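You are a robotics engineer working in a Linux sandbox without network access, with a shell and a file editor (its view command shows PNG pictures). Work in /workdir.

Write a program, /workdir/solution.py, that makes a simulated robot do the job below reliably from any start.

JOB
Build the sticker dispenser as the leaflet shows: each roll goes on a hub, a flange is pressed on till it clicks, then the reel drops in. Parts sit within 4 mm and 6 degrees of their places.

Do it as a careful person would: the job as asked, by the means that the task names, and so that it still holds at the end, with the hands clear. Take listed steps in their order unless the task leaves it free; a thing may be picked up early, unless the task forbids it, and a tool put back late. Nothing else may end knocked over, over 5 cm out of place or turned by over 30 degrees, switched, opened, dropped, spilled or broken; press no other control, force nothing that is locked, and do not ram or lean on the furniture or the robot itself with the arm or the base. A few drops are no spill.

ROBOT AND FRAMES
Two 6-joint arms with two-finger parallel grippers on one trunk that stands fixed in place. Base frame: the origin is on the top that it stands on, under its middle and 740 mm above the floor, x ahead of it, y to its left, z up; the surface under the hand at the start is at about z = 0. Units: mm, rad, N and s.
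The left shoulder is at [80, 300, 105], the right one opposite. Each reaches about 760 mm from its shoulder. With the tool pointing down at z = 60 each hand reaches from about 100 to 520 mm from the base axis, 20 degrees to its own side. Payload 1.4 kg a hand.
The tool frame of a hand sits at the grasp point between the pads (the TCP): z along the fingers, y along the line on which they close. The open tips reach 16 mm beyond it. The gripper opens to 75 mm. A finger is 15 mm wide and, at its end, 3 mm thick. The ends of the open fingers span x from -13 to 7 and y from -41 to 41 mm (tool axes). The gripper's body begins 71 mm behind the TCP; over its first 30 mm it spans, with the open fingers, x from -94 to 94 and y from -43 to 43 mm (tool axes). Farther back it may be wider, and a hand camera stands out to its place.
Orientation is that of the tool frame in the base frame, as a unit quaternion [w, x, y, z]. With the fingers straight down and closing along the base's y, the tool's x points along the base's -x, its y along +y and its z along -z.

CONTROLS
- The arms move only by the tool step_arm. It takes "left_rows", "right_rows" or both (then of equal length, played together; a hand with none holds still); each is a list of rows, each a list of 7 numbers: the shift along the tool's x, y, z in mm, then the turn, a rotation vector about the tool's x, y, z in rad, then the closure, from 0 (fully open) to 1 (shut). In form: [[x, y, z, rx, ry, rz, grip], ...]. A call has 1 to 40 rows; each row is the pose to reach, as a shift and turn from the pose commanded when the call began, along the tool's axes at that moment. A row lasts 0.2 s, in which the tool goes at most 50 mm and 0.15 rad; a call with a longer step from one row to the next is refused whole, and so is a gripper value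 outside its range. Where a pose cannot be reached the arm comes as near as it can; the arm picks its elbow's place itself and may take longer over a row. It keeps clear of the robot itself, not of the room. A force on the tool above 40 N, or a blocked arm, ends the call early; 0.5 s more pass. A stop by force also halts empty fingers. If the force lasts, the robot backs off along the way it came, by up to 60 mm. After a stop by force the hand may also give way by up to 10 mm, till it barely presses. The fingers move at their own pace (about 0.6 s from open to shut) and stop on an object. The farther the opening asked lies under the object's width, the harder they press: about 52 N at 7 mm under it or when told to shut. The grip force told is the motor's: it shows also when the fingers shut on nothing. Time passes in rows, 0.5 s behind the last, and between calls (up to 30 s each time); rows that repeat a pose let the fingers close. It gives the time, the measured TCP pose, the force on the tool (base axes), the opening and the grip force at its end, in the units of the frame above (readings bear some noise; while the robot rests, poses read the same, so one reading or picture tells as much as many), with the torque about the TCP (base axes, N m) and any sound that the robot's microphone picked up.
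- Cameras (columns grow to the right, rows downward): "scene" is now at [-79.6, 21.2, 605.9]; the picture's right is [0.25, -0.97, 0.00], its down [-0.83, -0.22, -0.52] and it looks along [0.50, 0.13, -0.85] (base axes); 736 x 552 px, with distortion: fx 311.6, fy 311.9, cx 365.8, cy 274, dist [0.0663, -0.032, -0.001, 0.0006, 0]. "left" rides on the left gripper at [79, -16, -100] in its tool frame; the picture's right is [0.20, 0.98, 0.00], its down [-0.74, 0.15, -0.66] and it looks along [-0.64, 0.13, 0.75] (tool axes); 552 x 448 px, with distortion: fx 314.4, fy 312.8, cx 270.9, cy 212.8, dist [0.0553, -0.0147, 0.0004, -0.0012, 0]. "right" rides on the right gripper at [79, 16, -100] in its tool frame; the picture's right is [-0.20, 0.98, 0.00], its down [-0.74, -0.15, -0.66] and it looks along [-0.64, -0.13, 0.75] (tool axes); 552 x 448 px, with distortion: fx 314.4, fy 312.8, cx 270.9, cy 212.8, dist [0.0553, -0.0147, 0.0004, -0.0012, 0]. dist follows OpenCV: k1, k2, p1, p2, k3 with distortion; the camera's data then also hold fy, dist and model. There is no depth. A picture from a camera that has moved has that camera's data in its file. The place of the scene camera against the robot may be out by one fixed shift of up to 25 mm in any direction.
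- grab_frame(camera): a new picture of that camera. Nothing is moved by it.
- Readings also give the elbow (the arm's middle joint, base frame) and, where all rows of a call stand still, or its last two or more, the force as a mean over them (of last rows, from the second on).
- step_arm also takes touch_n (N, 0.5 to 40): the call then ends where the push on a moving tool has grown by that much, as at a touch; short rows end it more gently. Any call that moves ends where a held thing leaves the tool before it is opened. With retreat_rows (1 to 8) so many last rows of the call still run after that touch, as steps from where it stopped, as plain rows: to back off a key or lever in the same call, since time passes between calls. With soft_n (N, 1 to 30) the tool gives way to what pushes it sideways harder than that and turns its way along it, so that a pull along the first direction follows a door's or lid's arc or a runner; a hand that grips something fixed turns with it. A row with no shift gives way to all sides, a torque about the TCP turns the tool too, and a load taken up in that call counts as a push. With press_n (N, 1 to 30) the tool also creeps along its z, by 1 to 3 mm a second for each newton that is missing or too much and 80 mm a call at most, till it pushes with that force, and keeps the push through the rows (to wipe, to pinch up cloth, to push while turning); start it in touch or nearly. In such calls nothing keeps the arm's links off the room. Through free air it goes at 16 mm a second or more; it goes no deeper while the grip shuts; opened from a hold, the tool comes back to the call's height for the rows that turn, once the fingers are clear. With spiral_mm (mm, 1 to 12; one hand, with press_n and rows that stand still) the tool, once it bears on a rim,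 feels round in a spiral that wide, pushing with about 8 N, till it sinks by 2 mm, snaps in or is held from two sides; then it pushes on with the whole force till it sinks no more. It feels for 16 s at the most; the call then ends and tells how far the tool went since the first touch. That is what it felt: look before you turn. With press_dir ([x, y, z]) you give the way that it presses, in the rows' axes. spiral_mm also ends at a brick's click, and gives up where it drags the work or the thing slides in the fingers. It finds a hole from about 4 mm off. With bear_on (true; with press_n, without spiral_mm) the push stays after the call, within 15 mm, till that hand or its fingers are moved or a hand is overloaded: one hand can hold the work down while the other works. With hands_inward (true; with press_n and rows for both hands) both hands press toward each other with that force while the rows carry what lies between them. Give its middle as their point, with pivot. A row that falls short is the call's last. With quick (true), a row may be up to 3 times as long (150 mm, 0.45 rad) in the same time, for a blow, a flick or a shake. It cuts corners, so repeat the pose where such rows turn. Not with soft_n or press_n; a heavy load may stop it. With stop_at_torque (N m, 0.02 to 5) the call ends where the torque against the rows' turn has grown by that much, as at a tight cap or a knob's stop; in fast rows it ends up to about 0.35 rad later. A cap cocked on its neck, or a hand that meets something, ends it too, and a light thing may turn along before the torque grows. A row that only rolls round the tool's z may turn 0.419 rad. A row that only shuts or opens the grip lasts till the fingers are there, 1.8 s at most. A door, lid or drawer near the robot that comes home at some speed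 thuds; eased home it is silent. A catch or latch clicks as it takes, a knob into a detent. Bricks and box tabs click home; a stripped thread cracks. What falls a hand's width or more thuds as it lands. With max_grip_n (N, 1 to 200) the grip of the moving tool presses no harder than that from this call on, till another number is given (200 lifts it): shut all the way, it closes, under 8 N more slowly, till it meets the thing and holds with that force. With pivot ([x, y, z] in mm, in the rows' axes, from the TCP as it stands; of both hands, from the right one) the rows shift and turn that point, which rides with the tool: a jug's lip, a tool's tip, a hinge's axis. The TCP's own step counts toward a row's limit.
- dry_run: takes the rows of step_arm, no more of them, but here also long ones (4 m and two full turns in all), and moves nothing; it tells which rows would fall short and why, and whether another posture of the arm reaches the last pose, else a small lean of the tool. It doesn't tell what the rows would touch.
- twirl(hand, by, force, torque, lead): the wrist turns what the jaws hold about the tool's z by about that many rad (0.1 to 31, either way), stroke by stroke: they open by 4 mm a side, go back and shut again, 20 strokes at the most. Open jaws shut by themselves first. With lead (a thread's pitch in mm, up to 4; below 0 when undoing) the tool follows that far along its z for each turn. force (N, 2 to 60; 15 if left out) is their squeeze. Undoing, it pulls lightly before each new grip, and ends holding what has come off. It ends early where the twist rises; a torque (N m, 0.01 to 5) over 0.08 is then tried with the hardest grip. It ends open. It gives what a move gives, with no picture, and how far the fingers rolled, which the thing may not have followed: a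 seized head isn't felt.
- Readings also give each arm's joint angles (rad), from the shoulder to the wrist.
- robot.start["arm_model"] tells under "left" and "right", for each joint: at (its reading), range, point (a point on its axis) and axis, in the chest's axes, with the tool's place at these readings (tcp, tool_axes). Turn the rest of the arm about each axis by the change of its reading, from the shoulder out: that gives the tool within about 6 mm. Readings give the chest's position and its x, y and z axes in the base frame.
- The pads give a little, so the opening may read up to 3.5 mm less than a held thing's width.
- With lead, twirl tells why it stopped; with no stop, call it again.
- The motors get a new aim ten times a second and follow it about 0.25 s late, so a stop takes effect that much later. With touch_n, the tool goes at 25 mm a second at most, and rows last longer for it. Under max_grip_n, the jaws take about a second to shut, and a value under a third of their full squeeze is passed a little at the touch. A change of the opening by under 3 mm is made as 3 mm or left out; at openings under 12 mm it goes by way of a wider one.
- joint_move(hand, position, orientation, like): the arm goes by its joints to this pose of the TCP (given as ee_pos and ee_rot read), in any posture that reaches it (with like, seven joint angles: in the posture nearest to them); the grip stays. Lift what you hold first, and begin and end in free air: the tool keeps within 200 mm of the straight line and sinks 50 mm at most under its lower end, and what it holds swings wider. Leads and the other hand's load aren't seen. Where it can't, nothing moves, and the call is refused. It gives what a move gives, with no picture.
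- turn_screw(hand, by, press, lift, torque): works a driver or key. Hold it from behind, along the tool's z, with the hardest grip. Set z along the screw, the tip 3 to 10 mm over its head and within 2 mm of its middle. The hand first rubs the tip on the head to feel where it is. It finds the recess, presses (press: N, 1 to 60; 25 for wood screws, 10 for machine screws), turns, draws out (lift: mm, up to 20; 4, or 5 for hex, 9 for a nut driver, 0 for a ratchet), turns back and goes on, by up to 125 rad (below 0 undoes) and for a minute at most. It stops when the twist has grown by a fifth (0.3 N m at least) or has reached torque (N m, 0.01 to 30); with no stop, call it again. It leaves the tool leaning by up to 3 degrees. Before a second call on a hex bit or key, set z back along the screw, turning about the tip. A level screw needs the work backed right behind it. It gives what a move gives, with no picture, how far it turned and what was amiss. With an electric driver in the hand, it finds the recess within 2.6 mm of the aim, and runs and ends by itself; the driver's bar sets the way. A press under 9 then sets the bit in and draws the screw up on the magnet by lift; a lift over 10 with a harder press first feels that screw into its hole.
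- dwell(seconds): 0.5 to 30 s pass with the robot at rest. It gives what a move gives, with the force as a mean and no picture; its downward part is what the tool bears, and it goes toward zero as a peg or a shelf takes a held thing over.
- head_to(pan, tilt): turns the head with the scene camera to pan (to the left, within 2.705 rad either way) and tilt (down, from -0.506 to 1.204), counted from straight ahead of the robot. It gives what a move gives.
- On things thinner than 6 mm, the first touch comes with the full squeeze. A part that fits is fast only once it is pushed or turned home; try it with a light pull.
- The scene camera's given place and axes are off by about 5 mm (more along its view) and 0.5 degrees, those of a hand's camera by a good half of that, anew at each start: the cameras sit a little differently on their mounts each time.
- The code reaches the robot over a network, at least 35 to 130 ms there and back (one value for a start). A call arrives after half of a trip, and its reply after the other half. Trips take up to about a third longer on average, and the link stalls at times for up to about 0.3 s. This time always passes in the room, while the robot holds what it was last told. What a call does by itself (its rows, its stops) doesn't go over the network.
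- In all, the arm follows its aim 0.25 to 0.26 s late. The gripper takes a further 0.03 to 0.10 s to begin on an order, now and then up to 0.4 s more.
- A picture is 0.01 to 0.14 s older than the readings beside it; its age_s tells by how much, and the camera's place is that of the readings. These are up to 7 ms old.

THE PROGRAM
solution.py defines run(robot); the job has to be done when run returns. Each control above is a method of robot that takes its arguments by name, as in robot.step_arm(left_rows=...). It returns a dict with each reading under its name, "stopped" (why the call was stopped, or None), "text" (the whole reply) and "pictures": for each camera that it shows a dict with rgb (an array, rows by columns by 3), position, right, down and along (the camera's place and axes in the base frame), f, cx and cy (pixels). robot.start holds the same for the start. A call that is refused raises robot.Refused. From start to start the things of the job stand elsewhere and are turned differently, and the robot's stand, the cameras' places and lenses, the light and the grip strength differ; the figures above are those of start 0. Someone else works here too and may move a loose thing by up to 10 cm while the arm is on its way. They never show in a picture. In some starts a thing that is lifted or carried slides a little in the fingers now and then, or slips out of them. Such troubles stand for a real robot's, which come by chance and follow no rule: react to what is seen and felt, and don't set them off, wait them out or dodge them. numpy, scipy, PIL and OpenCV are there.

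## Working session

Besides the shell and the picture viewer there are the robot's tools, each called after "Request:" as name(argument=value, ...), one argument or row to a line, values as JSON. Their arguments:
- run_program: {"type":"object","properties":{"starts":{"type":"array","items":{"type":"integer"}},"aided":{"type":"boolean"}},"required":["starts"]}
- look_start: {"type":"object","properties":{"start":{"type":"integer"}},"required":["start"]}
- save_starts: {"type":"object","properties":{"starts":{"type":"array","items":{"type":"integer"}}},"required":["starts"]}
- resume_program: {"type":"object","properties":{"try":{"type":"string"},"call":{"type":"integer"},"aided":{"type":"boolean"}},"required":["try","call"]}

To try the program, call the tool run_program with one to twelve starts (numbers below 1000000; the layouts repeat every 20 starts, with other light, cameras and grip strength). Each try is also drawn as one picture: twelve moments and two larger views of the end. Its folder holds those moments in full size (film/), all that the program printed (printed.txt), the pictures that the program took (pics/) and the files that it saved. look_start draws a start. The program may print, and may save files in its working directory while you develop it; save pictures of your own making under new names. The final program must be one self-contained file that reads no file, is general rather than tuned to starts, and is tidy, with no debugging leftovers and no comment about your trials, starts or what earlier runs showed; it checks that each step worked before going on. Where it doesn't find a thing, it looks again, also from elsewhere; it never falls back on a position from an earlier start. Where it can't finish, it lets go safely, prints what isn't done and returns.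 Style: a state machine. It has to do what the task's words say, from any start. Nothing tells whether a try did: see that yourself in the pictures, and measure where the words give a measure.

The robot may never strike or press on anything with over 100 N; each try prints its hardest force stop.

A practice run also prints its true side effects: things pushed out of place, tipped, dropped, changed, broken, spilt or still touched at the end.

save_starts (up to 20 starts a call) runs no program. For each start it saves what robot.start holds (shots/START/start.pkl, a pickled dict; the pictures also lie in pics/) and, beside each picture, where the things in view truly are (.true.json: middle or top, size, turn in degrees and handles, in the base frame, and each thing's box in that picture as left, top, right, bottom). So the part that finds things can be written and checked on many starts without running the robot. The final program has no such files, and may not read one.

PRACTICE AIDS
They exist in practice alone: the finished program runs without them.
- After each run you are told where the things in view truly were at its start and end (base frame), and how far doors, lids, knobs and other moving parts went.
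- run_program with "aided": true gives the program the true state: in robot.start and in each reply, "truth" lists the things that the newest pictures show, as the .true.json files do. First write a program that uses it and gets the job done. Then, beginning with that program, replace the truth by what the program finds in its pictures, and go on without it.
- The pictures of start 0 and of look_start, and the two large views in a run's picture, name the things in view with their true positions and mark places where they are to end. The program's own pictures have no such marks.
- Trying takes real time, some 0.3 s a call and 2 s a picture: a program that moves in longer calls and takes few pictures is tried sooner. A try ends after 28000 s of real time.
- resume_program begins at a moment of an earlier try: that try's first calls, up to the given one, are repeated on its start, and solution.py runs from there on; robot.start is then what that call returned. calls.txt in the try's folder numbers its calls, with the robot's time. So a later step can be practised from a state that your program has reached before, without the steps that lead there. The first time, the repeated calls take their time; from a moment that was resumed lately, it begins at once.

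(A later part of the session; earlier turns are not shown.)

```bash
cd /workdir && cat src/30_vision.py src/40_room.py
```

```text
# ---------------------------------------------------------------- pictures

# Per colour: log R/G, log B/G and log brightness against the board's green; means, then spreads.
TINTS = np.array([[0, 0, 0, .07, .06, .45], [.59, -.07, .35, .08, .09, .45], [.05, .56, 0, .16, .1, .6],
                  [.36, .24, -.6, .07, .07, .38], [.38, .21, .5, .07, .06, .38],
                  [.65, -1.4, -.3, .2, .5, .4], [1.4, .03, -.3, .33, .12, .5]], np.float32)


class View:
    """One picture with its camera. T is the camera's pose in the room, mount its pose on the tool."""

    def __init__(self, picture):
        self.rgb = np.asarray(picture['rgb'])
        self.image = cv2.GaussianBlur(self.rgb.astype(np.float32), (0, 0), 0.7)
        self.size = np.array(self.rgb.shape[1::-1])
        self.focal = np.array([picture['f'], picture.get('fy', picture['f'])], float)
        self.middle = np.array([picture['cx'], picture['cy']], float)
        self.lens = np.array(picture.get('dist', np.zeros(5)), float)
        axes = Rotation.from_matrix(np.c_[picture['right'], picture['down'], picture['along']]).as_matrix()
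        self.T, self.cov, self.mount = pose(picture['position'], axes), None, np.eye(4)
        self.hidden, self.load = np.zeros(self.rgb.shape[:2], np.uint8), []

    @property
    def centre(self):
        return self.T[:3, 3]

    def move(self, T):
        self.T = T

    def pixels(self, points):
        """Pixels of points in the camera's frame."""
        x = points[..., :2] / np.maximum(points[..., 2:], 1.0)
        r2 = np.minimum((x * x).sum(-1, keepdims=True), 2.2)
        k1, k2, p1, p2, k3 = self.lens
        x = x * (1 + r2 * (k1 + r2 * (k2 + r2 * k3))) + r2 * [p2, p1] + 2 * x * (x @ [p2, p1])[..., None]
        return x * self.focal + self.middle

    def project(self, points):
        return self.pixels(carry(inverse(self.T), points))

    def rays(self, pixels):
        """Unit rays through pixels, in the camera's frame."""
        pixels = np.asarray(pixels, float)
        d = np.ones(pixels.shape[:-1] + (3,))
        d[..., :2] = (pixels - self.middle) / self.focal
        for _ in range(5):
            d[..., :2] += (pixels - self.pixels(d)) / self.focal
        return unit(d)

    def on_level(self, pixels, z):
        """Where the rays through pixels meet the height z."""
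        d = self.rays(pixels) @ self.T[:3, :3].T
        return self.centre + d * ((z - self.centre[2]) / np.minimum(d[..., 2:], -1e-3))

    def relative(self, body):
        """A body's pose in the camera's frame."""
        return inverse(self.mount if body.held else self.T) @ body.T

    def inside(self, pixels, border=3):
        return ((pixels > border) & (pixels < self.size - 1 - border)).all(-1)

    def shows(self, pixels):
        """Which pixels are in the picture and not covered by the robot."""
        x, y = np.moveaxis(np.clip(pixels, 0, self.size - 1).round().astype(int), -1, 0)
        return self.inside(pixels) & (self.hidden[y, x] == 0)

    def sample(self, image, pixels):
        shape = pixels.shape[:-1]
        flat = pixels.reshape(shape[0], -1, 2).astype(np.float32)
        values = cv2.remap(image, flat, None, cv2.INTER_LINEAR, borderMode=cv2.BORDER_REPLICATE)
        return values.reshape(shape + image.shape[2:])

    def hide(self, corners, margin=3):
        """Takes what lies behind these points (camera frame) out of account."""
        corners = corners[corners[:, 2] > 15]
        if len(corners) > 2:
            outline = cv2.convexHull(np.clip(self.pixels(corners), -3000, 3000).round().astype(np.int32))
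            cv2.fillConvexPoly(self.hidden, outline, 1)
            cv2.polylines(self.hidden, [outline], True, 1, 2 * margin + 1)

    @cached_property
    def edge_maps(self):
        """How much each pixel looks like an edge, for eight directions."""
        gx, gy = cv2.Sobel(self.image, -1, 1, 0) / 4, cv2.Sobel(self.image, -1, 0, 1) / 4
        gx, gy = gx - 0.45 * gx.mean(2, keepdims=True), gy - 0.45 * gy.mean(2, keepdims=True)
        xx, xy, yy = (cv2.GaussianBlur((a * b).sum(2), (0, 0), 0.8) for a, b in ((gx, gx), (gx, gy), (gy, gy)))
        scale = (xx + yy) + (4 + 0.06 * cv2.blur(self.image.mean(2), (5, 5))) ** 2
        maps = []
        for a in np.arange(8) * np.pi / 4:
            m = np.maximum(((xx - yy) * np.float32(np.cos(a)) + 2 * xy * np.float32(np.sin(a))) / scale, 0) ** 2
            m = cv2.GaussianBlur(m, (0, 0), 1.0)
            maps.append(m - 0.7 * cv2.blur(m, (15, 15)))
        return np.array(maps)

    @cached_property
    def colour_maps(self):
        """For each colour how well each pixel goes with it, from 0 to 1."""
        red, green, blue = np.log(np.moveaxis(self.image, 2, 0) + 8)
        tint = np.array([red - green, blue - green, (red + green + blue) / 3])
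        board = np.array([-0.38, -0.29, 4.4], np.float32)
        greens = (abs(tint[0] - board[0]) < 0.15) & (abs(tint[1] - board[1]) < 0.13)
        if greens.sum() > 1500:
            board = np.median(tint[:, greens], axis=1)
        tint -= board[:, None, None]
        odds = np.array([(1 + (((tint - t[:3, None, None]) / t[3:, None, None]) ** 2).sum(0) / 8) ** -5.5
                         / np.prod(t[3:]) for t in TINTS])
        maps = odds / (odds.sum(0) + 0.05)
        grey = maps[BLACK] + maps[WHITE]
        maps[BLACK], maps[WHITE] = grey * np.clip(0.7 - 1.5 * tint[2], 0.25, 1), grey * np.clip(0.9 + 1.5 * tint[2], 0.1, 1)
        maps[YELLOW] += 0.5 * maps[RED] * (cv2.blur(maps[YELLOW], (21, 21)) > 0.1)
        maps[RED] *= cv2.blur(maps[YELLOW], (21, 21)) < 0.1
        return np.concatenate([maps, [grey, np.full_like(grey, 0.4)]])

    def colour_fit(self, pixels, colours):
        x, y = np.clip(pixels, 0, self.size - 1).round().astype(int).T
        return self.colour_maps[colours, y, x]

    def cast(self, rays, bodies, shrink=0.0):
        """Distance, colour and number of the first body on each ray."""
        far, colour, which = np.full(len(rays), np.inf), np.full(len(rays), ANY), np.full(len(rays), -1)
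        for k, body in enumerate(bodies):
            T = inverse(self.relative(body))
            t, shade = body.shape.cast(T[:3, 3], rays @ T[:3, :3].T, shrink)
            better = t < far
            far[better], colour[better], which[better] = t[better], shade[better], k
        return far, colour, which

    def mesh(self, body, cells):
        """A square of pixels over a body, so many cells wide and a few more, and their spacing."""
        corners = self.pixels(carry(self.relative(body), list(product(*zip(body.shape.lo, body.shape.hi)))))
        corners = np.clip(corners, -300, self.size + 300)
        step = max(np.ptp(corners, axis=0).max(), 10) / cells
        line = np.arange(-cells / 2 - 3, cells / 2 + 4) * step
        return (corners.min(0) + corners.max(0)) / 2 + np.stack(np.meshgrid(line, line), 2), step


class Outline:
    """Points on the edges of some bodies that a view should show, about a given number of pixels apart."""

    def __init__(self, view, bodies, others=(), spacing=4.0):
        self.view, self.bodies, self.spacing = view, members(bodies), spacing
        parts = []
        for k, body in enumerate(self.bodies):
            T = view.relative(body)
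            points, tangents = body.edges(inverse(T)[:3, 3])
            X = carry(T, points)
            at = view.pixels(X)
            pace = np.linalg.norm(view.pixels(X + tangents @ T[:3, :3].T * body.shape.step) - at, axis=1)
            keep = np.diff(np.floor(np.cumsum(np.minimum(pace / spacing, 1)) + 1e-6), prepend=0) > 0
            keep &= (X[:, 2] > 30) & (pace * X[:, 2] > 0.2 * body.shape.step * view.focal[0])
            keep &= view.inside(at) if body.held else view.shows(at)
            parts.append(np.c_[points, tangents, X, np.full(len(X), k)][keep])
        parts = np.vstack(parts)
        self.solids = self.bodies + [body for body in members(others) if body not in self.bodies]
        X = parts[:, 6:9]
        parts = parts[view.cast(unit(X), self.solids, 0.25)[0] > np.linalg.norm(X, axis=1) - 1.0]
        self.points, self.tangents, self.owner = parts[:, :3], parts[:, 3:6], parts[:, 9].astype(int)
        self.place()

    def __len__(self):
        return len(self.points)

    def place(self):
        """Projects the points anew, after the bodies or the camera have been moved."""
        T = np.array([self.view.relative(body) for body in self.bodies])[self.owner]
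        self.X = np.einsum('nij,nj->ni', T[:, :3, :3], self.points) + T[:, :3, 3]
        self.at = self.view.pixels(self.X)
        ahead = self.view.pixels(self.X + 0.2 * np.einsum('nij,nj->ni', T[:, :3, :3], self.tangents))
        self.along = unit(ahead - self.at)
        self.across = self.along[:, ::-1] * [-1, 1]
        self.slope = np.stack([self.view.pixels(self.X + 0.1 * e) - self.at for e in np.eye(3)], 2) * 10

    def of(self, bodies):
        """Which points belong to these bodies."""
        return np.array([body in bodies for body in self.bodies])[self.owner]

    def motion(self, thing):
        """Pixel shifts (points by 2 by 6) for a twist of a body or of the camera about its centre."""
        view = self.view
        if thing is view:
            frame, lever = view.T, self.X
            slope = -self.slope * self.of([body for body in self.bodies if not body.held])[:, None, None]
        else:
            frame, lever = view.mount if thing.held else view.T, self.X - carry(view.relative(thing), thing.shape.middle)
            slope = self.slope * self.of(thing.group)[:, None, None]
        return np.concatenate([slope @ frame[:3, :3].T, np.cross(lever[:, None], slope) @ frame[:3, :3].T], 2)

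    def flanks(self, away=2.5):
        """The pixels on both sides of each point, and the colours due there."""
        pixels = np.vstack([self.at + away * self.across, self.at - away * self.across])
        return pixels, self.view.cast(self.view.rays(pixels), self.solids)[1]

    def search(self, reach):
        """Looks across each point for edges: their offsets in pixels and strengths from 0 to 1."""
        steps = np.arange(-reach - 2, reach + 2.1)
        line = self.at[:, None] + steps[:, None] * self.across[:, None]
        rows = np.stack([self.view.sample(self.view.image, line + s * self.along[:, None]) for s in (-1.5, 0, 1.5)])
        profile = rows.mean(0)
        slope = profile[:, 2:] - profile[:, :-2]
        slope -= 0.45 * slope.mean(2, keepdims=True)
        size = np.linalg.norm(slope, axis=2)
        a, b, c = size[:, :-2], size[:, 1:-1], size[:, 2:]
        offset = steps[2:-2] + np.clip(0.5 * (c - a) / np.maximum(2 * b - a - c, 1e-6), -0.5, 0.5)
        floor = 2.5 + 0.045 * profile[:, 2:-2].mean(2) + 0.6 * np.linalg.norm(rows[2] - rows[0], axis=2)[:, 2:-2]
        strength = np.where((b >= a) & (b > c), b ** 2 / (b ** 2 + floor ** 2), 0)
        return offset, strength

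    def support(self):
        """For each point how well an edge in the picture bears it out, from 0 to 1."""
        if not len(self):
            return np.zeros(0)
        offset, strength = self.search(2)
        return (strength * np.exp(-0.5 * (offset / 0.9) ** 2)).max(1)


def refine(view, bodies, free, others=(), reach=(6, 3), noise=1.5):
    """Fits things to the edges of the bodies in the picture.

    free maps the things that may move (bodies, the view) to where they were expected; their
    covariances say how far they may go from there. Returns the outline and the covariances left.
    """
    prior = block_diag(*[np.linalg.inv(thing.cov) for thing in free])
    gone = np.concatenate([twist_to(home, thing.T, thing.centre) for thing, home in free.items()])
    normal = prior
    for far in reach:
        outline = Outline(view, bodies, others)
        for _ in range(2 if len(outline) else 0):
            J = np.hstack([np.einsum('ni,nij->nj', outline.across, outline.motion(thing)) for thing in free])
            offset, strength = outline.search(far)
            step = np.zeros(len(prior))
            for width in np.geomspace(far * 0.6, max(0.7, far * 0.2), 5):
                vote = strength ** 2 * np.exp(-0.5 * ((offset - (J @ step)[:, None]) / width) ** 2)
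                best = np.arange(len(J)), vote.argmax(1)
                weight = vote[best] / (vote.sum(1) + 0.15) / (noise * max(1, width)) ** 2
                normal = prior + (J.T * weight) @ J
                step = np.linalg.solve(normal, J.T @ (weight * offset[best]) - prior @ gone)
            gone += step
            for thing, twist in zip(free, step.reshape(-1, 6)):
                thing.move(nudged(thing.T, twist, thing.centre))
            outline.place()
    left = np.linalg.inv(normal)
    return outline, {thing: left[6 * k:6 * k + 6, 6 * k:6 * k + 6] for k, thing in enumerate(free)}


def candidates(view, thing, bodies, others=(), count=3, pace=3.0, sigmas=2.6):
    """The poses of thing (a body or the view) within its covariance that agree best with the picture."""
    outline = Outline(view, bodies, others, spacing=5.0)
    if len(outline) < 8:
        return [thing.T]
    root = np.linalg.cholesky(thing.cov)
    moves = outline.motion(thing) @ root
    power, ways = np.linalg.eigh(np.einsum('nij,nik->jk', moves, moves) / len(outline))
    extent = np.sqrt(np.maximum(power, 1e-9)) * sigmas
    while np.prod(2 * (extent / pace + 0.4).astype(int) + 1) > 60000:
        pace *= 1.15
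    if extent.max() < pace:
        return [thing.T]
    grid = np.array(np.meshgrid(*[np.arange(-int(e / pace + 0.4), int(e / pace + 0.4) + 1) * pace / e * sigmas
                                  for e in extent])).reshape(6, -1).T
    grid = grid[(grid ** 2).sum(1) < (1.25 * sigmas) ** 2].astype(np.float32)
    some = np.unique(np.linspace(0, len(outline) - 1, 260).astype(int))
    moves = (moves @ ways)[some].astype(np.float32)
    direction = np.round(np.arctan2(*outline.across.T[::-1]) / (np.pi / 8)).astype(int) % 8
    pixels, colour = outline.flanks(1 + pace / 2)
    both = np.r_[some, some + len(outline)]
    layers = np.concatenate([view.edge_maps, 0.3 * view.colour_maps - 0.12])
    if not bodies[0].held:
        layers = layers * (view.hidden == 0)
    layers = np.array([cv2.GaussianBlur(np.pad(m, 1), (0, 0), pace / 4) for m in layers])
    layers[:, [0, -1]] = layers[:, :, [0, -1]] = 0
    layer = np.r_[direction[some], 8 + colour[both]] * layers[0].size
    start = (np.vstack([outline.at[some], pixels[both]]) + 1.5).astype(np.float32)
    score = -0.002 * len(some) * (grid ** 2).sum(1)
    for k in range(0, len(grid), 2000):
        x, y = (np.clip(start[:, i] + np.tile(grid[k:k + 2000] @ moves[:, i].T, 3), 0, view.size[i] + 1)
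                .astype(np.int32) for i in (0, 1))
        score[k:k + 2000] += layers.ravel()[layer + y * layers.shape[2] + x].sum(1)
    found = []
    while len(found) < count and np.isfinite(score.max()):
        best = grid[score.argmax()]
        found.append(nudged(thing.T, root @ ways @ best, thing.centre))
        score[np.linalg.norm((grid - best) * extent / sigmas, axis=1) < 1.9 * pace] = -np.inf
< truncated lines 283-332 >
...851, CELL), [0], indexing='ij'), 3)[:, :, 0]
INVENTORY = ('base', 'cheek', 'cheek', 'bar', 'yellow', 'red', 'hub', 'hub', 'flange', 'flange')
COLOURS = {'base': BLUE, 'cheek': WHITE, 'bar': STEEL, 'yellow': YELLOW, 'red': RED, 'hub': BLACK, 'flange': WHITE}
# The tilts (degrees) in which a part comes to rest, and in how many headings each is tried.
ATTITUDES = {'base': [(0, 36)], 'cheek': [(0, 24), (90, 24), (-90, 24)], 'bar': [(90, 48)],
             'yellow': [(0, 1), (90, 16)], 'red': [(0, 1), (90, 16)], 'flange': [(0, 1), (180, 1), (155, 6)],
             'hub': [(0, 1), (38, 12), (75, 16), (105, 16)]}

# How far parts shift in their holders, along their own axes.
PLAY = {'cheek': (0.7, 1.2, 0.2), 'hub': (0.5, 0.5, 0.6), 'bar': (0.4, 0.4, 4)}


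class Room:
    """What is known of the work place. Loose parts are either placed, missing or in a hand."""

    def __init__(self):
        self.board, self.leaflet = None, None
        self.strange, self.clutter = np.zeros(TABLE.shape[:2], np.uint8), np.zeros(TABLE.shape[:2])
        self.placed, self.missing = [], [Body(kind, np.eye(4)) for kind in INVENTORY]
        posts = [Shape().drum(50, 0, 160, BLACK).box((-38, 38), (-103, 103), (0, 8), BLACK).done()] * 2
        self.posts = [Body('arm', pose(foot_of(side) * [1, 1, 0]), shape=post) for side, post in zip((1, -1), posts)]
        self.posts.append(Body('mast', pose(), shape=Shape().drum(48, 0, 50, ANY).drum(25, 50, 600, ANY).done()))

    @property
    def bodies(self):
        return [body for body in [self.board, *self.placed, self.leaflet] if body]

    def parts(self, kind):
        return [body for body in self.placed if body.kind == kind]

    def is_sure_of(self, body):
        """Whether a hand's camera has seen a thing where the model has it."""
        return body is self.board or body.inspected and body in self.placed

    def floor(self, points, part=None):
        """The height of the table, the board or the base's plate under points, for a part to lie on."""
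        def over(body, half):
            return (abs(carry(inverse(body.T), points)[..., :2]) < half).all(-1)
        plates = [] if part is None or part.kind == 'base' else self.parts('base')
        return BOARD_TOP * over(self.board, BOARD_HALF) + sum(PLATE * over(base, (110, 60)) for base in plates)

    def lose(self, body):
        self.placed.remove(body)
        self.missing.append(body)

    def attach(self, part, holder):
        self.placed.remove(part)
        holder.riders.append(part)

    def detach(self, part, holder):
        holder.riders.remove(part)
        self.placed.append(part)
        part.inspected, part.cov = False, spread(1.5, 1.5)

    def put(self, body, match):
        if body in self.missing:
            self.missing.remove(body)
            self.placed.append(body)
            body.inspected = False
        body.move(match.T)
        body.cov, body.level, body.snug = match.cov, match.body.level, match.body.snug

    def find_board(self, view):
        """Finds the board as the green rectangle of its size, and sets the scene camera by it."""
        x, y = np.meshgrid(np.arange(-100, 800, 5.0), np.arange(-900, 900, 5.0), indexing='ij')
        pixels = view.project(np.stack([x, y, x * 0 + BOARD_TOP], 2))
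        green = np.float32((view.sample(view.colour_maps[GREEN], pixels) - 0.4) * view.shows(pixels))
        u, v = np.meshgrid(*[np.arange(-390, 391, 5.0)] * 2, indexing='ij')
        best = []
        for yaw in np.arange(-40, 41, 2) * DEG:
            local = np.stack([u, v], 2) @ turn(EZ * yaw)[:2, :2]
            score = cv2.filter2D(green, -1, np.float32((abs(local) < BOARD_HALF).all(2)), borderType=cv2.BORDER_CONSTANT)
            best.append((score.max(), x.flat[score.argmax()], y.flat[score.argmax()], yaw))
        _, x, y, yaw = max(best)
        board = Body('board', yawed((x, y, BOARD_TOP), yaw), spread((8, 8, 0.01), (0.01, 0.01, 1.5)))
        view.cov = spread((4, 4, 7), 0.5)
        board.move(candidates(view, board, [board], count=1)[0])
        outline, _ = refine(view, [board], {board: board.T, view: view.T}, reach=(8, 5, 3))
        if len(outline) > 60 and outline.support().mean() > 0.35:
            self.board, board.cov = board, None
            self.find_leaflet(view)

    def find_leaflet(self, view):
        """Looks for the leaflet behind the board."""
        sheet = Body('leaflet', self.board.T @ pose((170, 0, -BOARD_TOP)), spread((12, 70, 1), (0.2, 1, 3)))
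        match = fit(view, sheet, [self.board], reach=(8, 5, 3))
        if match.good:
            self.leaflet = match.body
            self.leaflet.cov = None

    def usual_places(self, body):
        """The holders on the board that are meant for a part, and its seats on other parts.

        The bar may also lie in its notches with either collar up on a cheek.
        """
        places = {'cheek': [yawed((*xy, 0), yaw) for xy in STANDS for yaw in (0, np.pi)],
                  'bar': [pose(BAR_REST, turn(EX * np.pi / 2))],
                  'hub': [seat.relative for seat in block_seats(self.board)]}.get(body.kind, [])
        seats = [seat.T for seat in seats_for(self, body)]
        if body.kind == 'bar':
            seats += [T @ pose((-5.5, 0, 7 * s), turn(EY * s * 3.6 * DEG)) for T in seats for s in (-1, 1)]
        return [self.board.T @ T for T in places] + seats

    def resting(self, body, R, middle):
        """A twin of a body, turned so, that lies on the floor with its middle over a point."""
        twin = body.twin(pose(middle - R @ body.shape.middle, R))
        twin.move(shifted(twin.T, EZ * (self.floor(middle, body) - twin.lowest())))
        twin.snug = False
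        return twin

    def search(self, view, body, near=None, reach=150):
        """Looks for a part, all over the table or near a point. Returns the best good match, or None."""
        others = [other for other in self.bodies if other is not body] + view.load
        matches = []
        for seed in self.seeds(view, body, others, near, reach):
            matches.append(self.recognise(view, body, others, seed))
        matches = [match for match in matches if match.distinct and self.is_free(match.body, body)]
        return max(matches, key=lambda match: match.score, default=None)

    def is_free(self, twin, body):
        """Whether a part could be there: not inside another, under the floor or floating over it."""
        others = [other for other in members(self.bodies) if other not in body.group]
        inner = carry(twin.T, (twin.shape.points + twin.shape.middle) / 2)
        deep = np.mean(distance(others, inner) < -2)
        return deep < 0.15 and -9 < twin.lowest() < 9 + 85 * (distance(others, carry(twin.T, twin.shape.points)).min() < 8)

    def unexplained(self, view, pixels, others):
        """For each colour the evidence at these pixels that known things do not account for."""
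        flat = pixels.reshape(-1, 2)
        due = view.cast(view.rays(flat), members(others))[1]
        new = np.where(due == ANY, 1, 1 - view.colour_fit(flat, due)).reshape(pixels.shape[:-1])
        return np.array([view.sample(layer, pixels) * new for layer in view.colour_maps])

    def seeds(self, view, body, others, near, reach):
        """Places where much of a part's colour is seen."""
        points = TABLE + (self.floor(TABLE, body) + min(body.shape.middle[2] * 0.7, 25) + 2)[..., None] * EZ
        pixels = view.project(points)
        allowed = view.shows(pixels) & (carry(inverse(view.T), points)[..., 2] > 60)
        if near is not None:
            allowed &= np.linalg.norm((TABLE - near)[..., :2], axis=2) < reach
        if self.leaflet:
            local = carry(inverse(self.leaflet.T), points)
            allowed &= (local[..., 0] < 0) | (abs(local[..., 1]) > 215)
        kinds = [member.kind for member in body.group]
        colour = COLOURS[next((kind for kind in kinds if kind in ('base', 'yellow', 'red')), body.kind)]
        evidence = np.zeros(allowed.shape, np.float32)
        if allowed.any():
            evidence[allowed] = self.unexplained(view, pixels[allowed][:, None], others)[colour, :, 0]
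        size = 5 if body.kind in ('base', 'bar') else 1.8
        evidence = cv2.GaussianBlur(evidence, (0, 0), size) - 0.7 * cv2.GaussianBlur(evidence, (0, 0), 3 * size)
        seeds = []
        while len(seeds) < 5 and evidence.max() > (0.03 if body.kind == 'bar' else 0.1):
            seeds.append(points.reshape(-1, 3)[evidence.argmax()])
            evidence[np.linalg.norm(points - seeds[-1], axis=2) < 22 * size] = 0
        return seeds

    def recognise(self, view, body, others, seed):
        """The best match for a part near a point, from its silhouettes in all the ways it can lie."""
        scale = view.focal[0] / np.linalg.norm(seed - view.centre)
        step = 1.25 * body.shape.radius * scale / 18
        more = 4 + int(35 * scale / step)
        line = np.arange(-18 - more, 19 + more) * step
        pixels = view.project(seed) + np.stack(np.meshgrid(line, line), 2)
        evidence = np.float32((self.unexplained(view, pixels, others) - 0.35) * view.shows(pixels))
        rays = view.rays(pixels[more:-more, more:-more].reshape(-1, 2))
        ranked = []
        for rank, (tilt, count) in enumerate(ATTITUDES[body.kind]):
            tried = []
            for heading in np.arange(count) * 2 * np.pi / count:
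                twin = self.resting(body, turn(EZ * heading) @ turn(EY * tilt * DEG), seed)
                twin.move(shifted(twin.T, view.on_level(view.project(seed), twin.centre[2]) - twin.centre))
                colours = view.cast(rays, twin.group)[1].reshape(37, 37)
                score = sum((cv2.matchTemplate(evidence[c], np.float32(colours == c), cv2.TM_CCORR)
                             for c in np.unique(colours) if c != ANY), np.zeros((2 * more + 1,) * 2))
                row, column = np.unravel_index(score.argmax(), score.shape)
                middle = view.on_level(pixels[row + 18, column + 18], twin.centre[2])
                tried.append((score.max(), rank, self.resting(body, twin.T[:3, :3], middle)))
            ranked += sorted(tried, key=lambda entry: -entry[0])[:4 if body.kind in ('base', 'cheek') else 2]
        best, matches = max(entry[0] for entry in ranked), []
        for score, rank, twin in ranked:
            if score >= best - 0.4 * abs(best):
                twin.level = body.kind == 'base'
                twin.cov = twin.leeway(6, 6) if twin.level else spread((6, 6, 3), 10)
                matches.append(self.levelled(view, fit(view, twin, others, [twin.T], reach=(7, 4, 3)), others))
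                matches[-1].score -= (rank > 0) * 0.25 / scale * (body.kind != 'cheek')
        return max(matches, key=lambda match: match.score)

    def levelled(self, view, match, others):
        """The match of a part that stands flat on the floor, if that is about as good as the given one."""
        body = match.body
        if body.kind == 'bar' or angle(body.axis, EZ) > 14 * DEG or body.lowest() > self.floor(body.centre, body) + 8:
            return match
        twin = self.resting(body, swing(body.axis, EZ) @ body.T[:3, :3], body.centre)
        twin.level, twin.cov = True, spread((3, 3, 0.3), (0.2, 0.2, 3))
        level = fit(view, twin, others, [twin.T], reach=(4, 3))
        return level if level.score > match.score - 0.08 * abs(match.score) else match

    def in_holder(self, view, body, near=None):
        """The match of a part in one of its holders, anywhere or near a point, or None."""
        others = [other for other in self.bodies if other is not body] + view.load
        matches = []
        for twin in [body.twin(T) for T in self.usual_places(body)]:
            if (near is None or np.linalg.norm(twin.centre - near) < 40) and view.inside(view.project(twin.centre), -60) \
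                    and self.is_free(twin, body):
                twin.level = twin.snug = True
                twin.cov = spread(PLAY.get(body.kind, (0.8, 0.8, 0.3)), 0.3, twin.T[:3, :3])
                matches.append(fit(view, twin, others, reach=(3,)))
        return max([match for match in matches if match.good and match.seen > 0.5 and match.colour > 0.65],
                   key=lambda match: match.score, default=None)

    def note_clutter(self, view):
        """Marks where other things lie on the table, with a height that grows with their size."""
        pixels = view.project(TABLE)
        evidence = self.unexplained(view, pixels, self.bodies)
        strange = (evidence[[YELLOW, RED, BLUE, STEEL]].sum(0) > 0.5) & (self.floor(TABLE) == 0)
        shown = view.shows(pixels)
        self.strange[shown] = strange[shown]
        blobs = cv2.morphologyEx(self.strange, cv2.MORPH_OPEN, np.ones((4, 4), np.uint8))
        depth = cv2.distanceTransform(blobs, cv2.DIST_L2, 3) * CELL
        self.clutter = cv2.dilate(np.minimum(30 * blobs + 1.5 * depth, 115), np.ones((3, 3), np.uint8))

    def over_clutter(self, points):
        """How high points are above those other things."""
        cell = np.clip(((points[:, :2] - TABLE[0, 0, :2]) / CELL).round().astype(int), 0, np.array(TABLE.shape[:2]) - 1)
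        height = self.clutter[cell[:, 0], cell[:, 1]]
        return np.where(height > 0, points[:, 2] - height, np.inf)

    def take_stock(self, view):
        """Looks for every part that is missing."""
        failed = set()
        for body in sorted(self.missing, key=lambda body: INVENTORY.index(body.kind)):
            if body.kind not in failed:
                match = self.in_holder(view, body) or self.search(view, body)
                if match:
                    self.put(body, match)
                else:
                    failed.add(body.kind)


def distance(bodies, points, far=40.0):
    """Each point's distance from the nearest of these bodies, up to far (one figure, or one for each point)."""
    least = np.array(np.broadcast_to(far, len(points)), float)
    for body in bodies:
        local = carry(inverse(body.T), points)
        near = np.flatnonzero(np.maximum(body.shape.lo - local, local - body.shape.hi).max(1) < least)
        if len(near):
            least[near] = np.minimum(least[near], body.shape.distance(local[near]))
    return least


def hide_robot(view, arms):
    """Takes arms (side, joint angles) and the scene camera's mast out of account in a view."""
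    ball = np.array([p for p in product((-1, 0, 1), repeat=3) if any(p)], float)
    ball, into = unit(ball) * 1.08, inverse(view.T)
    for side, q in arms:
        chain, radii = arm_balls(side, q)
        for k in range(len(chain) - 1):
            view.hide(carry(into, np.vstack([chain[k] + ball * radii[k], chain[k + 1] + ball * radii[k + 1]])), 1)
        view.hide(carry(into, foot_of(side) * [1, 1, 0] + list(product((-42, 42), (-108, 108), (0, 8)))), 1)
    view.hide(carry(into, np.vstack([ball * 55 + (0, 0, 10), ball * 26 + (-90, 0, 420)])), 1)
```

```bash
cd /workdir && cat src/70_hands.py src/75_plans.py
```

```text
# ---------------------------------------------------------------- taking and leaving parts

GENTLE, FIRM = 25, 200
PADS = 7 * EZ


class Hands:
    """The moves by which an arm takes a part and leaves it elsewhere."""

    def __init__(self, room, eyes, arms):
        self.room, self.eyes, self.arms = room, eyes, arms
        self.in_vain = defaultdict(list)

    def obstacles(self, *without):
        return [body for body in members(self.room.bodies) if body not in members(without)]

    def source(self, part, T=None):
        """The station at which a part is taken; it is lifted till it is free of what is around it."""
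        twin, others = part.twin(T), self.obstacles(part)
        points = surface([twin])
        free = (rise for rise in (24, 32, 44, 60, 76) if distance(others, points + EZ * rise, 10).min() > 7)
        return Station(self.room, part, twin.T, next(free, 32), others, taking=True)

    def target(self, part, seat):
        """The station at which a part is left on a seat."""
        T, rise = shifted(seat.T, EZ * seat.fall), seat.depth + 12 - seat.fall
        way = np.vstack([surface([part.twin(T)]) + EZ * up for up in np.linspace(0, rise, 4)])
        blocked = distance(self.obstacles(part, seat.holder, self.room.board), way, 3).min() < 1
        return Station(self.room, part, T, rise, self.obstacles(part), taking=False, blocked=blocked)

    def moved(self, arm, stopped):
        """Raises Trouble if the last move lost the load or was stopped."""
        if arm.load and arm.gap < arm.width - 4:
            raise Trouble('the %s has slipped in the fingers' % arm.load.kind)
        if stopped:
            raise Trouble('the %s arm was stopped: %s' % (arm.name, stopped))

    def travel(self, arm, q):
        """Moves an arm through free air, with the other one out of the way."""
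        for other in self.arms:
            if other is not arm and q is not PARKED:
                self.park(other)
        corners = route(self.room, arm, arm.q, q, self.obstacles() + self.room.posts)
        if corners is None:
            raise Trouble('there is no free way for the %s arm' % arm.name)
        note('travel', arm.name, len(corners))  #D
        self.moved(arm, corners and arm.drive(corners, 28 if arm.load else 40))
        if np.linalg.norm(arm.miss(arm.pose_at(q), PADS)[:3]) > 30:
            raise Trouble('the %s arm is held back' % arm.name)
        if not arm.anchored:
            arm.anchor()

    def park(self, arm):
        if abs(arm.q - PARKED).max() > 0.1:
            self.travel(arm, PARKED)

    def get_clear(self, arm):
        """Opens an empty hand that is among the parts and draws it back."""
        if arm.T[2, 3] < 130:
            arm.set_gap(min(max(arm.gap + 9, (1 - arm.closure) * OPEN), OPEN), max_grip_n=FIRM)
            arm.glide(arm.T @ pose((0, 0, -25)), 6)

    def back_off(self, arm):
        """Raises a laden hand that is among the parts, and looks how the load sits in it."""
        arm.width = arm.gap
        if arm.load.twin(arm.T @ arm.load.T).lowest() < 110:
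            arm.glide(shifted(arm.T, EZ * 25), 5)
        self.eyes.look(arm)

    def look_at(self, marks, arms, own=(), used=()):
        """Looks at some points from above with the hand that sees them best. Returns the camera's place."""
        views = [(*viewpoint(self.room, arm, np.atleast_2d(marks), own, used), arm) for arm in arms]
        q, _, arm = min(views, key=lambda entry: entry[1])
        if q is not None:
            arm.closure = arm.closure if arm.load else 0.0
            self.travel(arm, q)
            self.eyes.look(arm)
        return (arm.T @ arm.mount)[:3, 3]

    def inspect(self, part, arms):
        """Looks at a part, from elsewhere than the times when that did not settle where it is."""
        marks = carry(part.T, part.shape.points[::len(part.shape.points) // 25])
        self.in_vain[part].append(self.look_at(marks, arms, [part], self.in_vain[part]))
        if part.inspected:
            del self.in_vain[part]

    # -------- taking

    def approach(self, leg, part):
        """Brings the open fingers round a part. Returns False if it is not as the leg was planned for."""
        arm, planned = leg.arm, part.T
        relative = inverse(planned) @ leg.take.T
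        arm.closure = 1 - leg.take.opening / OPEN
        self.travel(arm, arm.joints(leg.take.hover))
        for back in (Stance.BACK, 22, 22):
            seen = part in self.eyes.look(arm)
            change = twist_to(planned, part.T, part.centre)
            if not seen or np.linalg.norm(change[:3]) > 5 or np.linalg.norm(change[3:]) > 8 * DEG:
                part.inspected = seen
                return False
            goal = part.T @ relative
            miss = arm.miss(goal @ pose((0, 0, -back)), EZ * TIP)
            note('take miss', back, miss[:3], miss[3:] / DEG)  #D
            if np.linalg.norm(miss[:3] @ goal[:3, :2]) < 2.5:
                break
            self.moved(arm, arm.glide(goal @ pose((0, 0, -22))))
        self.moved(arm, arm.glide(goal, 7))
        arm.settle(goal, PADS, within=1.3, tries=3)
        note('at grasp', arm.miss(goal, PADS)[:3])  #D
        arm.grasp = leg.grasp.as_held(inverse(relative))
        return True

    def grip(self, arm, part):
        """Shuts the fingers and hands the part over from the room's model to the arm."""
        arm.set_gap(0, max_grip_n=GENTLE if arm.grasp.width == 54 else FIRM)
        note('gap', arm.gap, arm.grasp.width, arm.reply[arm.name + '_grip_force'])  #D
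        if not -5 < arm.gap - arm.grasp.width < 3:
            part.inspected = False
            raise Trouble('the %s was not gripped' % part.kind)
        slide = twist_to(arm.grasp.T, inverse(arm.T) @ part.T, PADS) * [1, 0, 1, 0, 1, 0]
        part.move(nudged(arm.grasp.T, slide, PADS))
        for body in part.group:
            body.held, body.level, body.snug, body.cov = True, False, False, spread(0.6, 0.7)
        part.cov = spread((1.2, 0.4, 1.2), (0.8, 3, 0.8))
        self.room.placed.remove(part)
        arm.load, arm.width, arm.clicked = part, arm.gap, False

    def lift(self, arm, rise):
        self.moved(arm, arm.glide(shifted(arm.T, EZ * rise), 6))
        return self.eyes.look(arm)

    # -------- leaving

    def goal(self, arm, seat, up):
        """The tool's pose at which the load is so far above its seat."""
        T = seat.nearest(arm.load, arm.T @ arm.load.T)
        return shifted(T, seat.holder.axis * up) @ inverse(arm.load.T)

    def height(self, arm, seat):
        """How far the load's tip is above its seat."""
        return -arm.miss(self.goal(arm, seat, 0), carry(arm.load.T, seat.tip))[:3] @ seat.holder.axis

    def stance(self, arm, seat):
        """The stance in which the load, as it is held now, is left on a seat."""
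        return self.target(arm.load, seat).stance(arm, arm.grasp.as_held(arm.load.T))

    def bring(self, arm, seat, stance):
        """Carries the load to above its seat. Returns False if things there are not as planned for."""
        over = arm.joints(shifted(stance.T, EZ * (seat.depth + 12 - seat.fall)))
        higher = over - SHOULDER * 0.08
        self.travel(arm, higher if abs(arm.q - over).max() > 0.15 else over)
        self.eyes.look(arm)
        if not self.room.is_sure_of(seat.holder):
            return False
        T = seat.nearest(arm.load, stance.T @ arm.load.T)
        change = twist_to(stance.T, shifted(T, EZ * seat.fall) @ inverse(arm.load.T), stance.T[:3, 3])
        note('bring', change[:3], change[3:] / DEG)  #D
        if np.linalg.norm(change[:3]) > 6 or np.linalg.norm(change[3:]) > 8 * DEG:
            return False
        self.moved(arm, arm.glide(shifted(T, EZ * (seat.depth + 7)) @ inverse(arm.load.T), 10))
        self.eyes.look(arm)
        return True

    def align(self, arm, seat):
        """Holds the load just above the mouth of its seat, correcting by pictures till it is in line."""
        for _ in range(4):
            tip, goal = carry(arm.load.T, seat.tip), self.goal(arm, seat, seat.depth + 3)
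            arm.settle(goal, tip, within=seat.play + 0.6, tries=3)
            before = arm.miss(goal, tip)  #D
            self.moved(arm, None)
            self.eyes.look(arm)
            if not self.room.is_sure_of(seat.holder):
                raise Trouble('the %s is no longer where it was' % seat.holder.kind)
            miss = arm.miss(self.goal(arm, seat, seat.depth + 3), tip)
            note('align', before[:3], '->', miss[:3], miss[3:] / DEG)  #D
            if np.linalg.norm(miss * [1, 1, 0.3, 20, 20, 20]) < seat.play + 0.8:
                break

    def insert(self, arm, seat):
        """Lowers the load into its seat; where it catches on the mouth, lifts it and tries again.

        Returns whether it went in.
        """
        for attempt in range(6):
            self.align(arm, seat)
            inside = max(seat.depth - 6, seat.fall)
            self.moved(arm, arm.glide(self.goal(arm, seat, inside), 1.5))
            if attempt and seat.play < 0.55 and self.height(arm, seat) > inside + 3:
                arm.feel_round(-seat.holder.axis)
            self.eyes.look(arm)
            note('entered', attempt, self.height(arm, seat), 'of', seat.depth, arm.force)  #D
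            if self.height(arm, seat) < inside + 3:
                break
            self.moved(arm, arm.glide(self.goal(arm, seat, seat.depth + 4), 5))
        else:
            return False
        if inside > seat.fall:
            self.moved(arm, arm.glide(self.goal(arm, seat, seat.fall - 0.5), 4))
            note('seated', self.height(arm, seat), arm.force)  #D
        return True

    def press(self, arm, seat):
        """Pushes the load home, harder and harder, till it clicks."""
        point = carry(arm.load.T, seat.tip)
        for force in (9, 16, 21, 25, 28, 31, 34, 37, 40):
            goal = self.goal(arm, seat, self.height(arm, seat))
            arm.lean_against(goal, 0.5)
            stopped = arm.push(goal, point, -force * seat.holder.axis)
            miss = arm.miss(goal, point)  #D
            note('press', force, stopped, self.height(arm, seat), arm.force, miss[:3], miss[3:] / DEG)  #D
            if arm.clicked or stopped:
                break
        arm.sag = np.zeros(6)
        arm.glide(self.goal(arm, seat, 0), 5)

    def let_go(self, arm):
        """Opens the fingers and draws them back. The load goes back into the room's model."""
        self.room.placed.append(arm.forget_load())
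        arm.set_gap(min(arm.grasp.width + 9, OPEN), max_grip_n=FIRM)
        self.moved(arm, arm.glide(arm.T @ pose((0, 0, -Stance.BACK)), 7))
# ---------------------------------------------------------------- choosing what to do

class Plan:
    """A leg that takes a part to a seat."""

    def __init__(self, leg, part, seat):
        self.leg, self.arm, self.part, self.seat, self.cost = leg, leg.arm, part, seat, leg.cost + seat.cost
        self.troubles = 0


class Planner:
    """Finds the next leg on the way of some part to some seat."""

    DETOUR = 20.0

    def __init__(self, room, hands, arms):
        self.room, self.hands, self.arms = room, hands, arms

    def next_leg(self, parts, seats):
        return self.direct(parts, seats) or self.relayed(parts, seats) or self.clearing(parts, seats)

    def direct(self, parts, seats):
        """The cheapest plan that brings one of the parts to one of the seats, or None."""
        best = None
        for part in parts:
            source = self.hands.source(part)
            for seat in seats:
                limit = best.cost - seat.cost if best else np.inf
                leg = best_leg(self.arms, grasps_for(part), source, self.hands.target(part, seat), limit)
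                best = Plan(leg, part, seat) if leg else best
        return best

    def relayed(self, parts, seats):
        """The first of two legs that lead to one of the seats by way of a rest, or None."""
        best, limit = None, np.inf
        for part in parts:
            source, targets = self.hands.source(part), [self.hands.target(part, seat) for seat in seats]
            targets = [target for target in targets if target.is_open(self.arms)]
            stops = rests(self.room, part) if targets and source.is_open(self.arms) else []
            middle = (part.centre + seats[0].T[:3, 3]) / 2
            for k, stop in enumerate(sorted(stops, key=lambda stop: np.linalg.norm(stop.T[:3, 3] - middle))):
                if best and k >= 16:
                    break
                first = best_leg(self.arms, grasps_for(part), source, self.hands.target(part, stop), limit - 4)
                onward = first and self.hands.source(part, stop.T)
                for target in targets if first else ():
                    second = best_leg(self.arms, grasps_for(part), onward, target, limit - first.cost - stop.cost)
                    if second:
                        best, limit = Plan(first, part, stop), first.cost + stop.cost + second.cost
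        return best

    def clearing(self, parts, seats):
        """A plan that takes a loose part out of the way, or None."""
        spots = np.array([part.centre for part in parts] + [seat.T[:3, 3] for seat in seats])

        def away(point):
            return np.linalg.norm((spots - point)[:, :2], axis=1).min()

        holders = [seat.holder for seat in seats]
        loose = [body for body in self.room.placed if body.kind != 'base' and body not in holders and away(body.centre) < 190]
        for body in sorted(loose, key=lambda body: away(body.centre)):
            self.room.placed.remove(body)
            others = [part for part in parts if part is not body]
            helps = self.direct(others, seats) or self.relayed(others, seats)
            self.room.placed.append(body)
            stops = [stop for stop in rests(self.room, body) if away(stop.T[:3, 3]) > 130] if helps else []
            plan = self.direct([body], stops[:24])
            if plan:
                return plan
        return None

    def workplace(self, base, colour):
        """The bare hub and the block with which a reel is made most easily."""
        def cost(parts, seat):
            plan = self.direct(parts, [seat])
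            return plan.cost if plan else self.DETOUR

        options, hubs = [], self.room.parts('hub')
        for block in block_seats(self.room.board):
            there = [hub for hub in hubs if block.holds(hub)]
            for hub in [hub for hub in there or hubs if not hub.riders]:
                total, T = 0 if there else cost([hub], block), hub.T
                hub.move(block.T)
                total += cost(self.room.parts(colour), roll_seat(hub)) + cost(self.room.parts('flange'), flange_seat(hub))
                hub.riders = [Body(colour, roll_seat(hub).T), Body('flange', flange_seat(hub).T)]
                total += cost([hub], reel_seat(base, colour))
                hub.riders = []
                hub.move(T)
                options.append((total, hub, block))
        note('workplaces', np.array([o[0] for o in options]))  #D
        return min(options, key=lambda option: option[0], default=(0, None, None))[1:]
```

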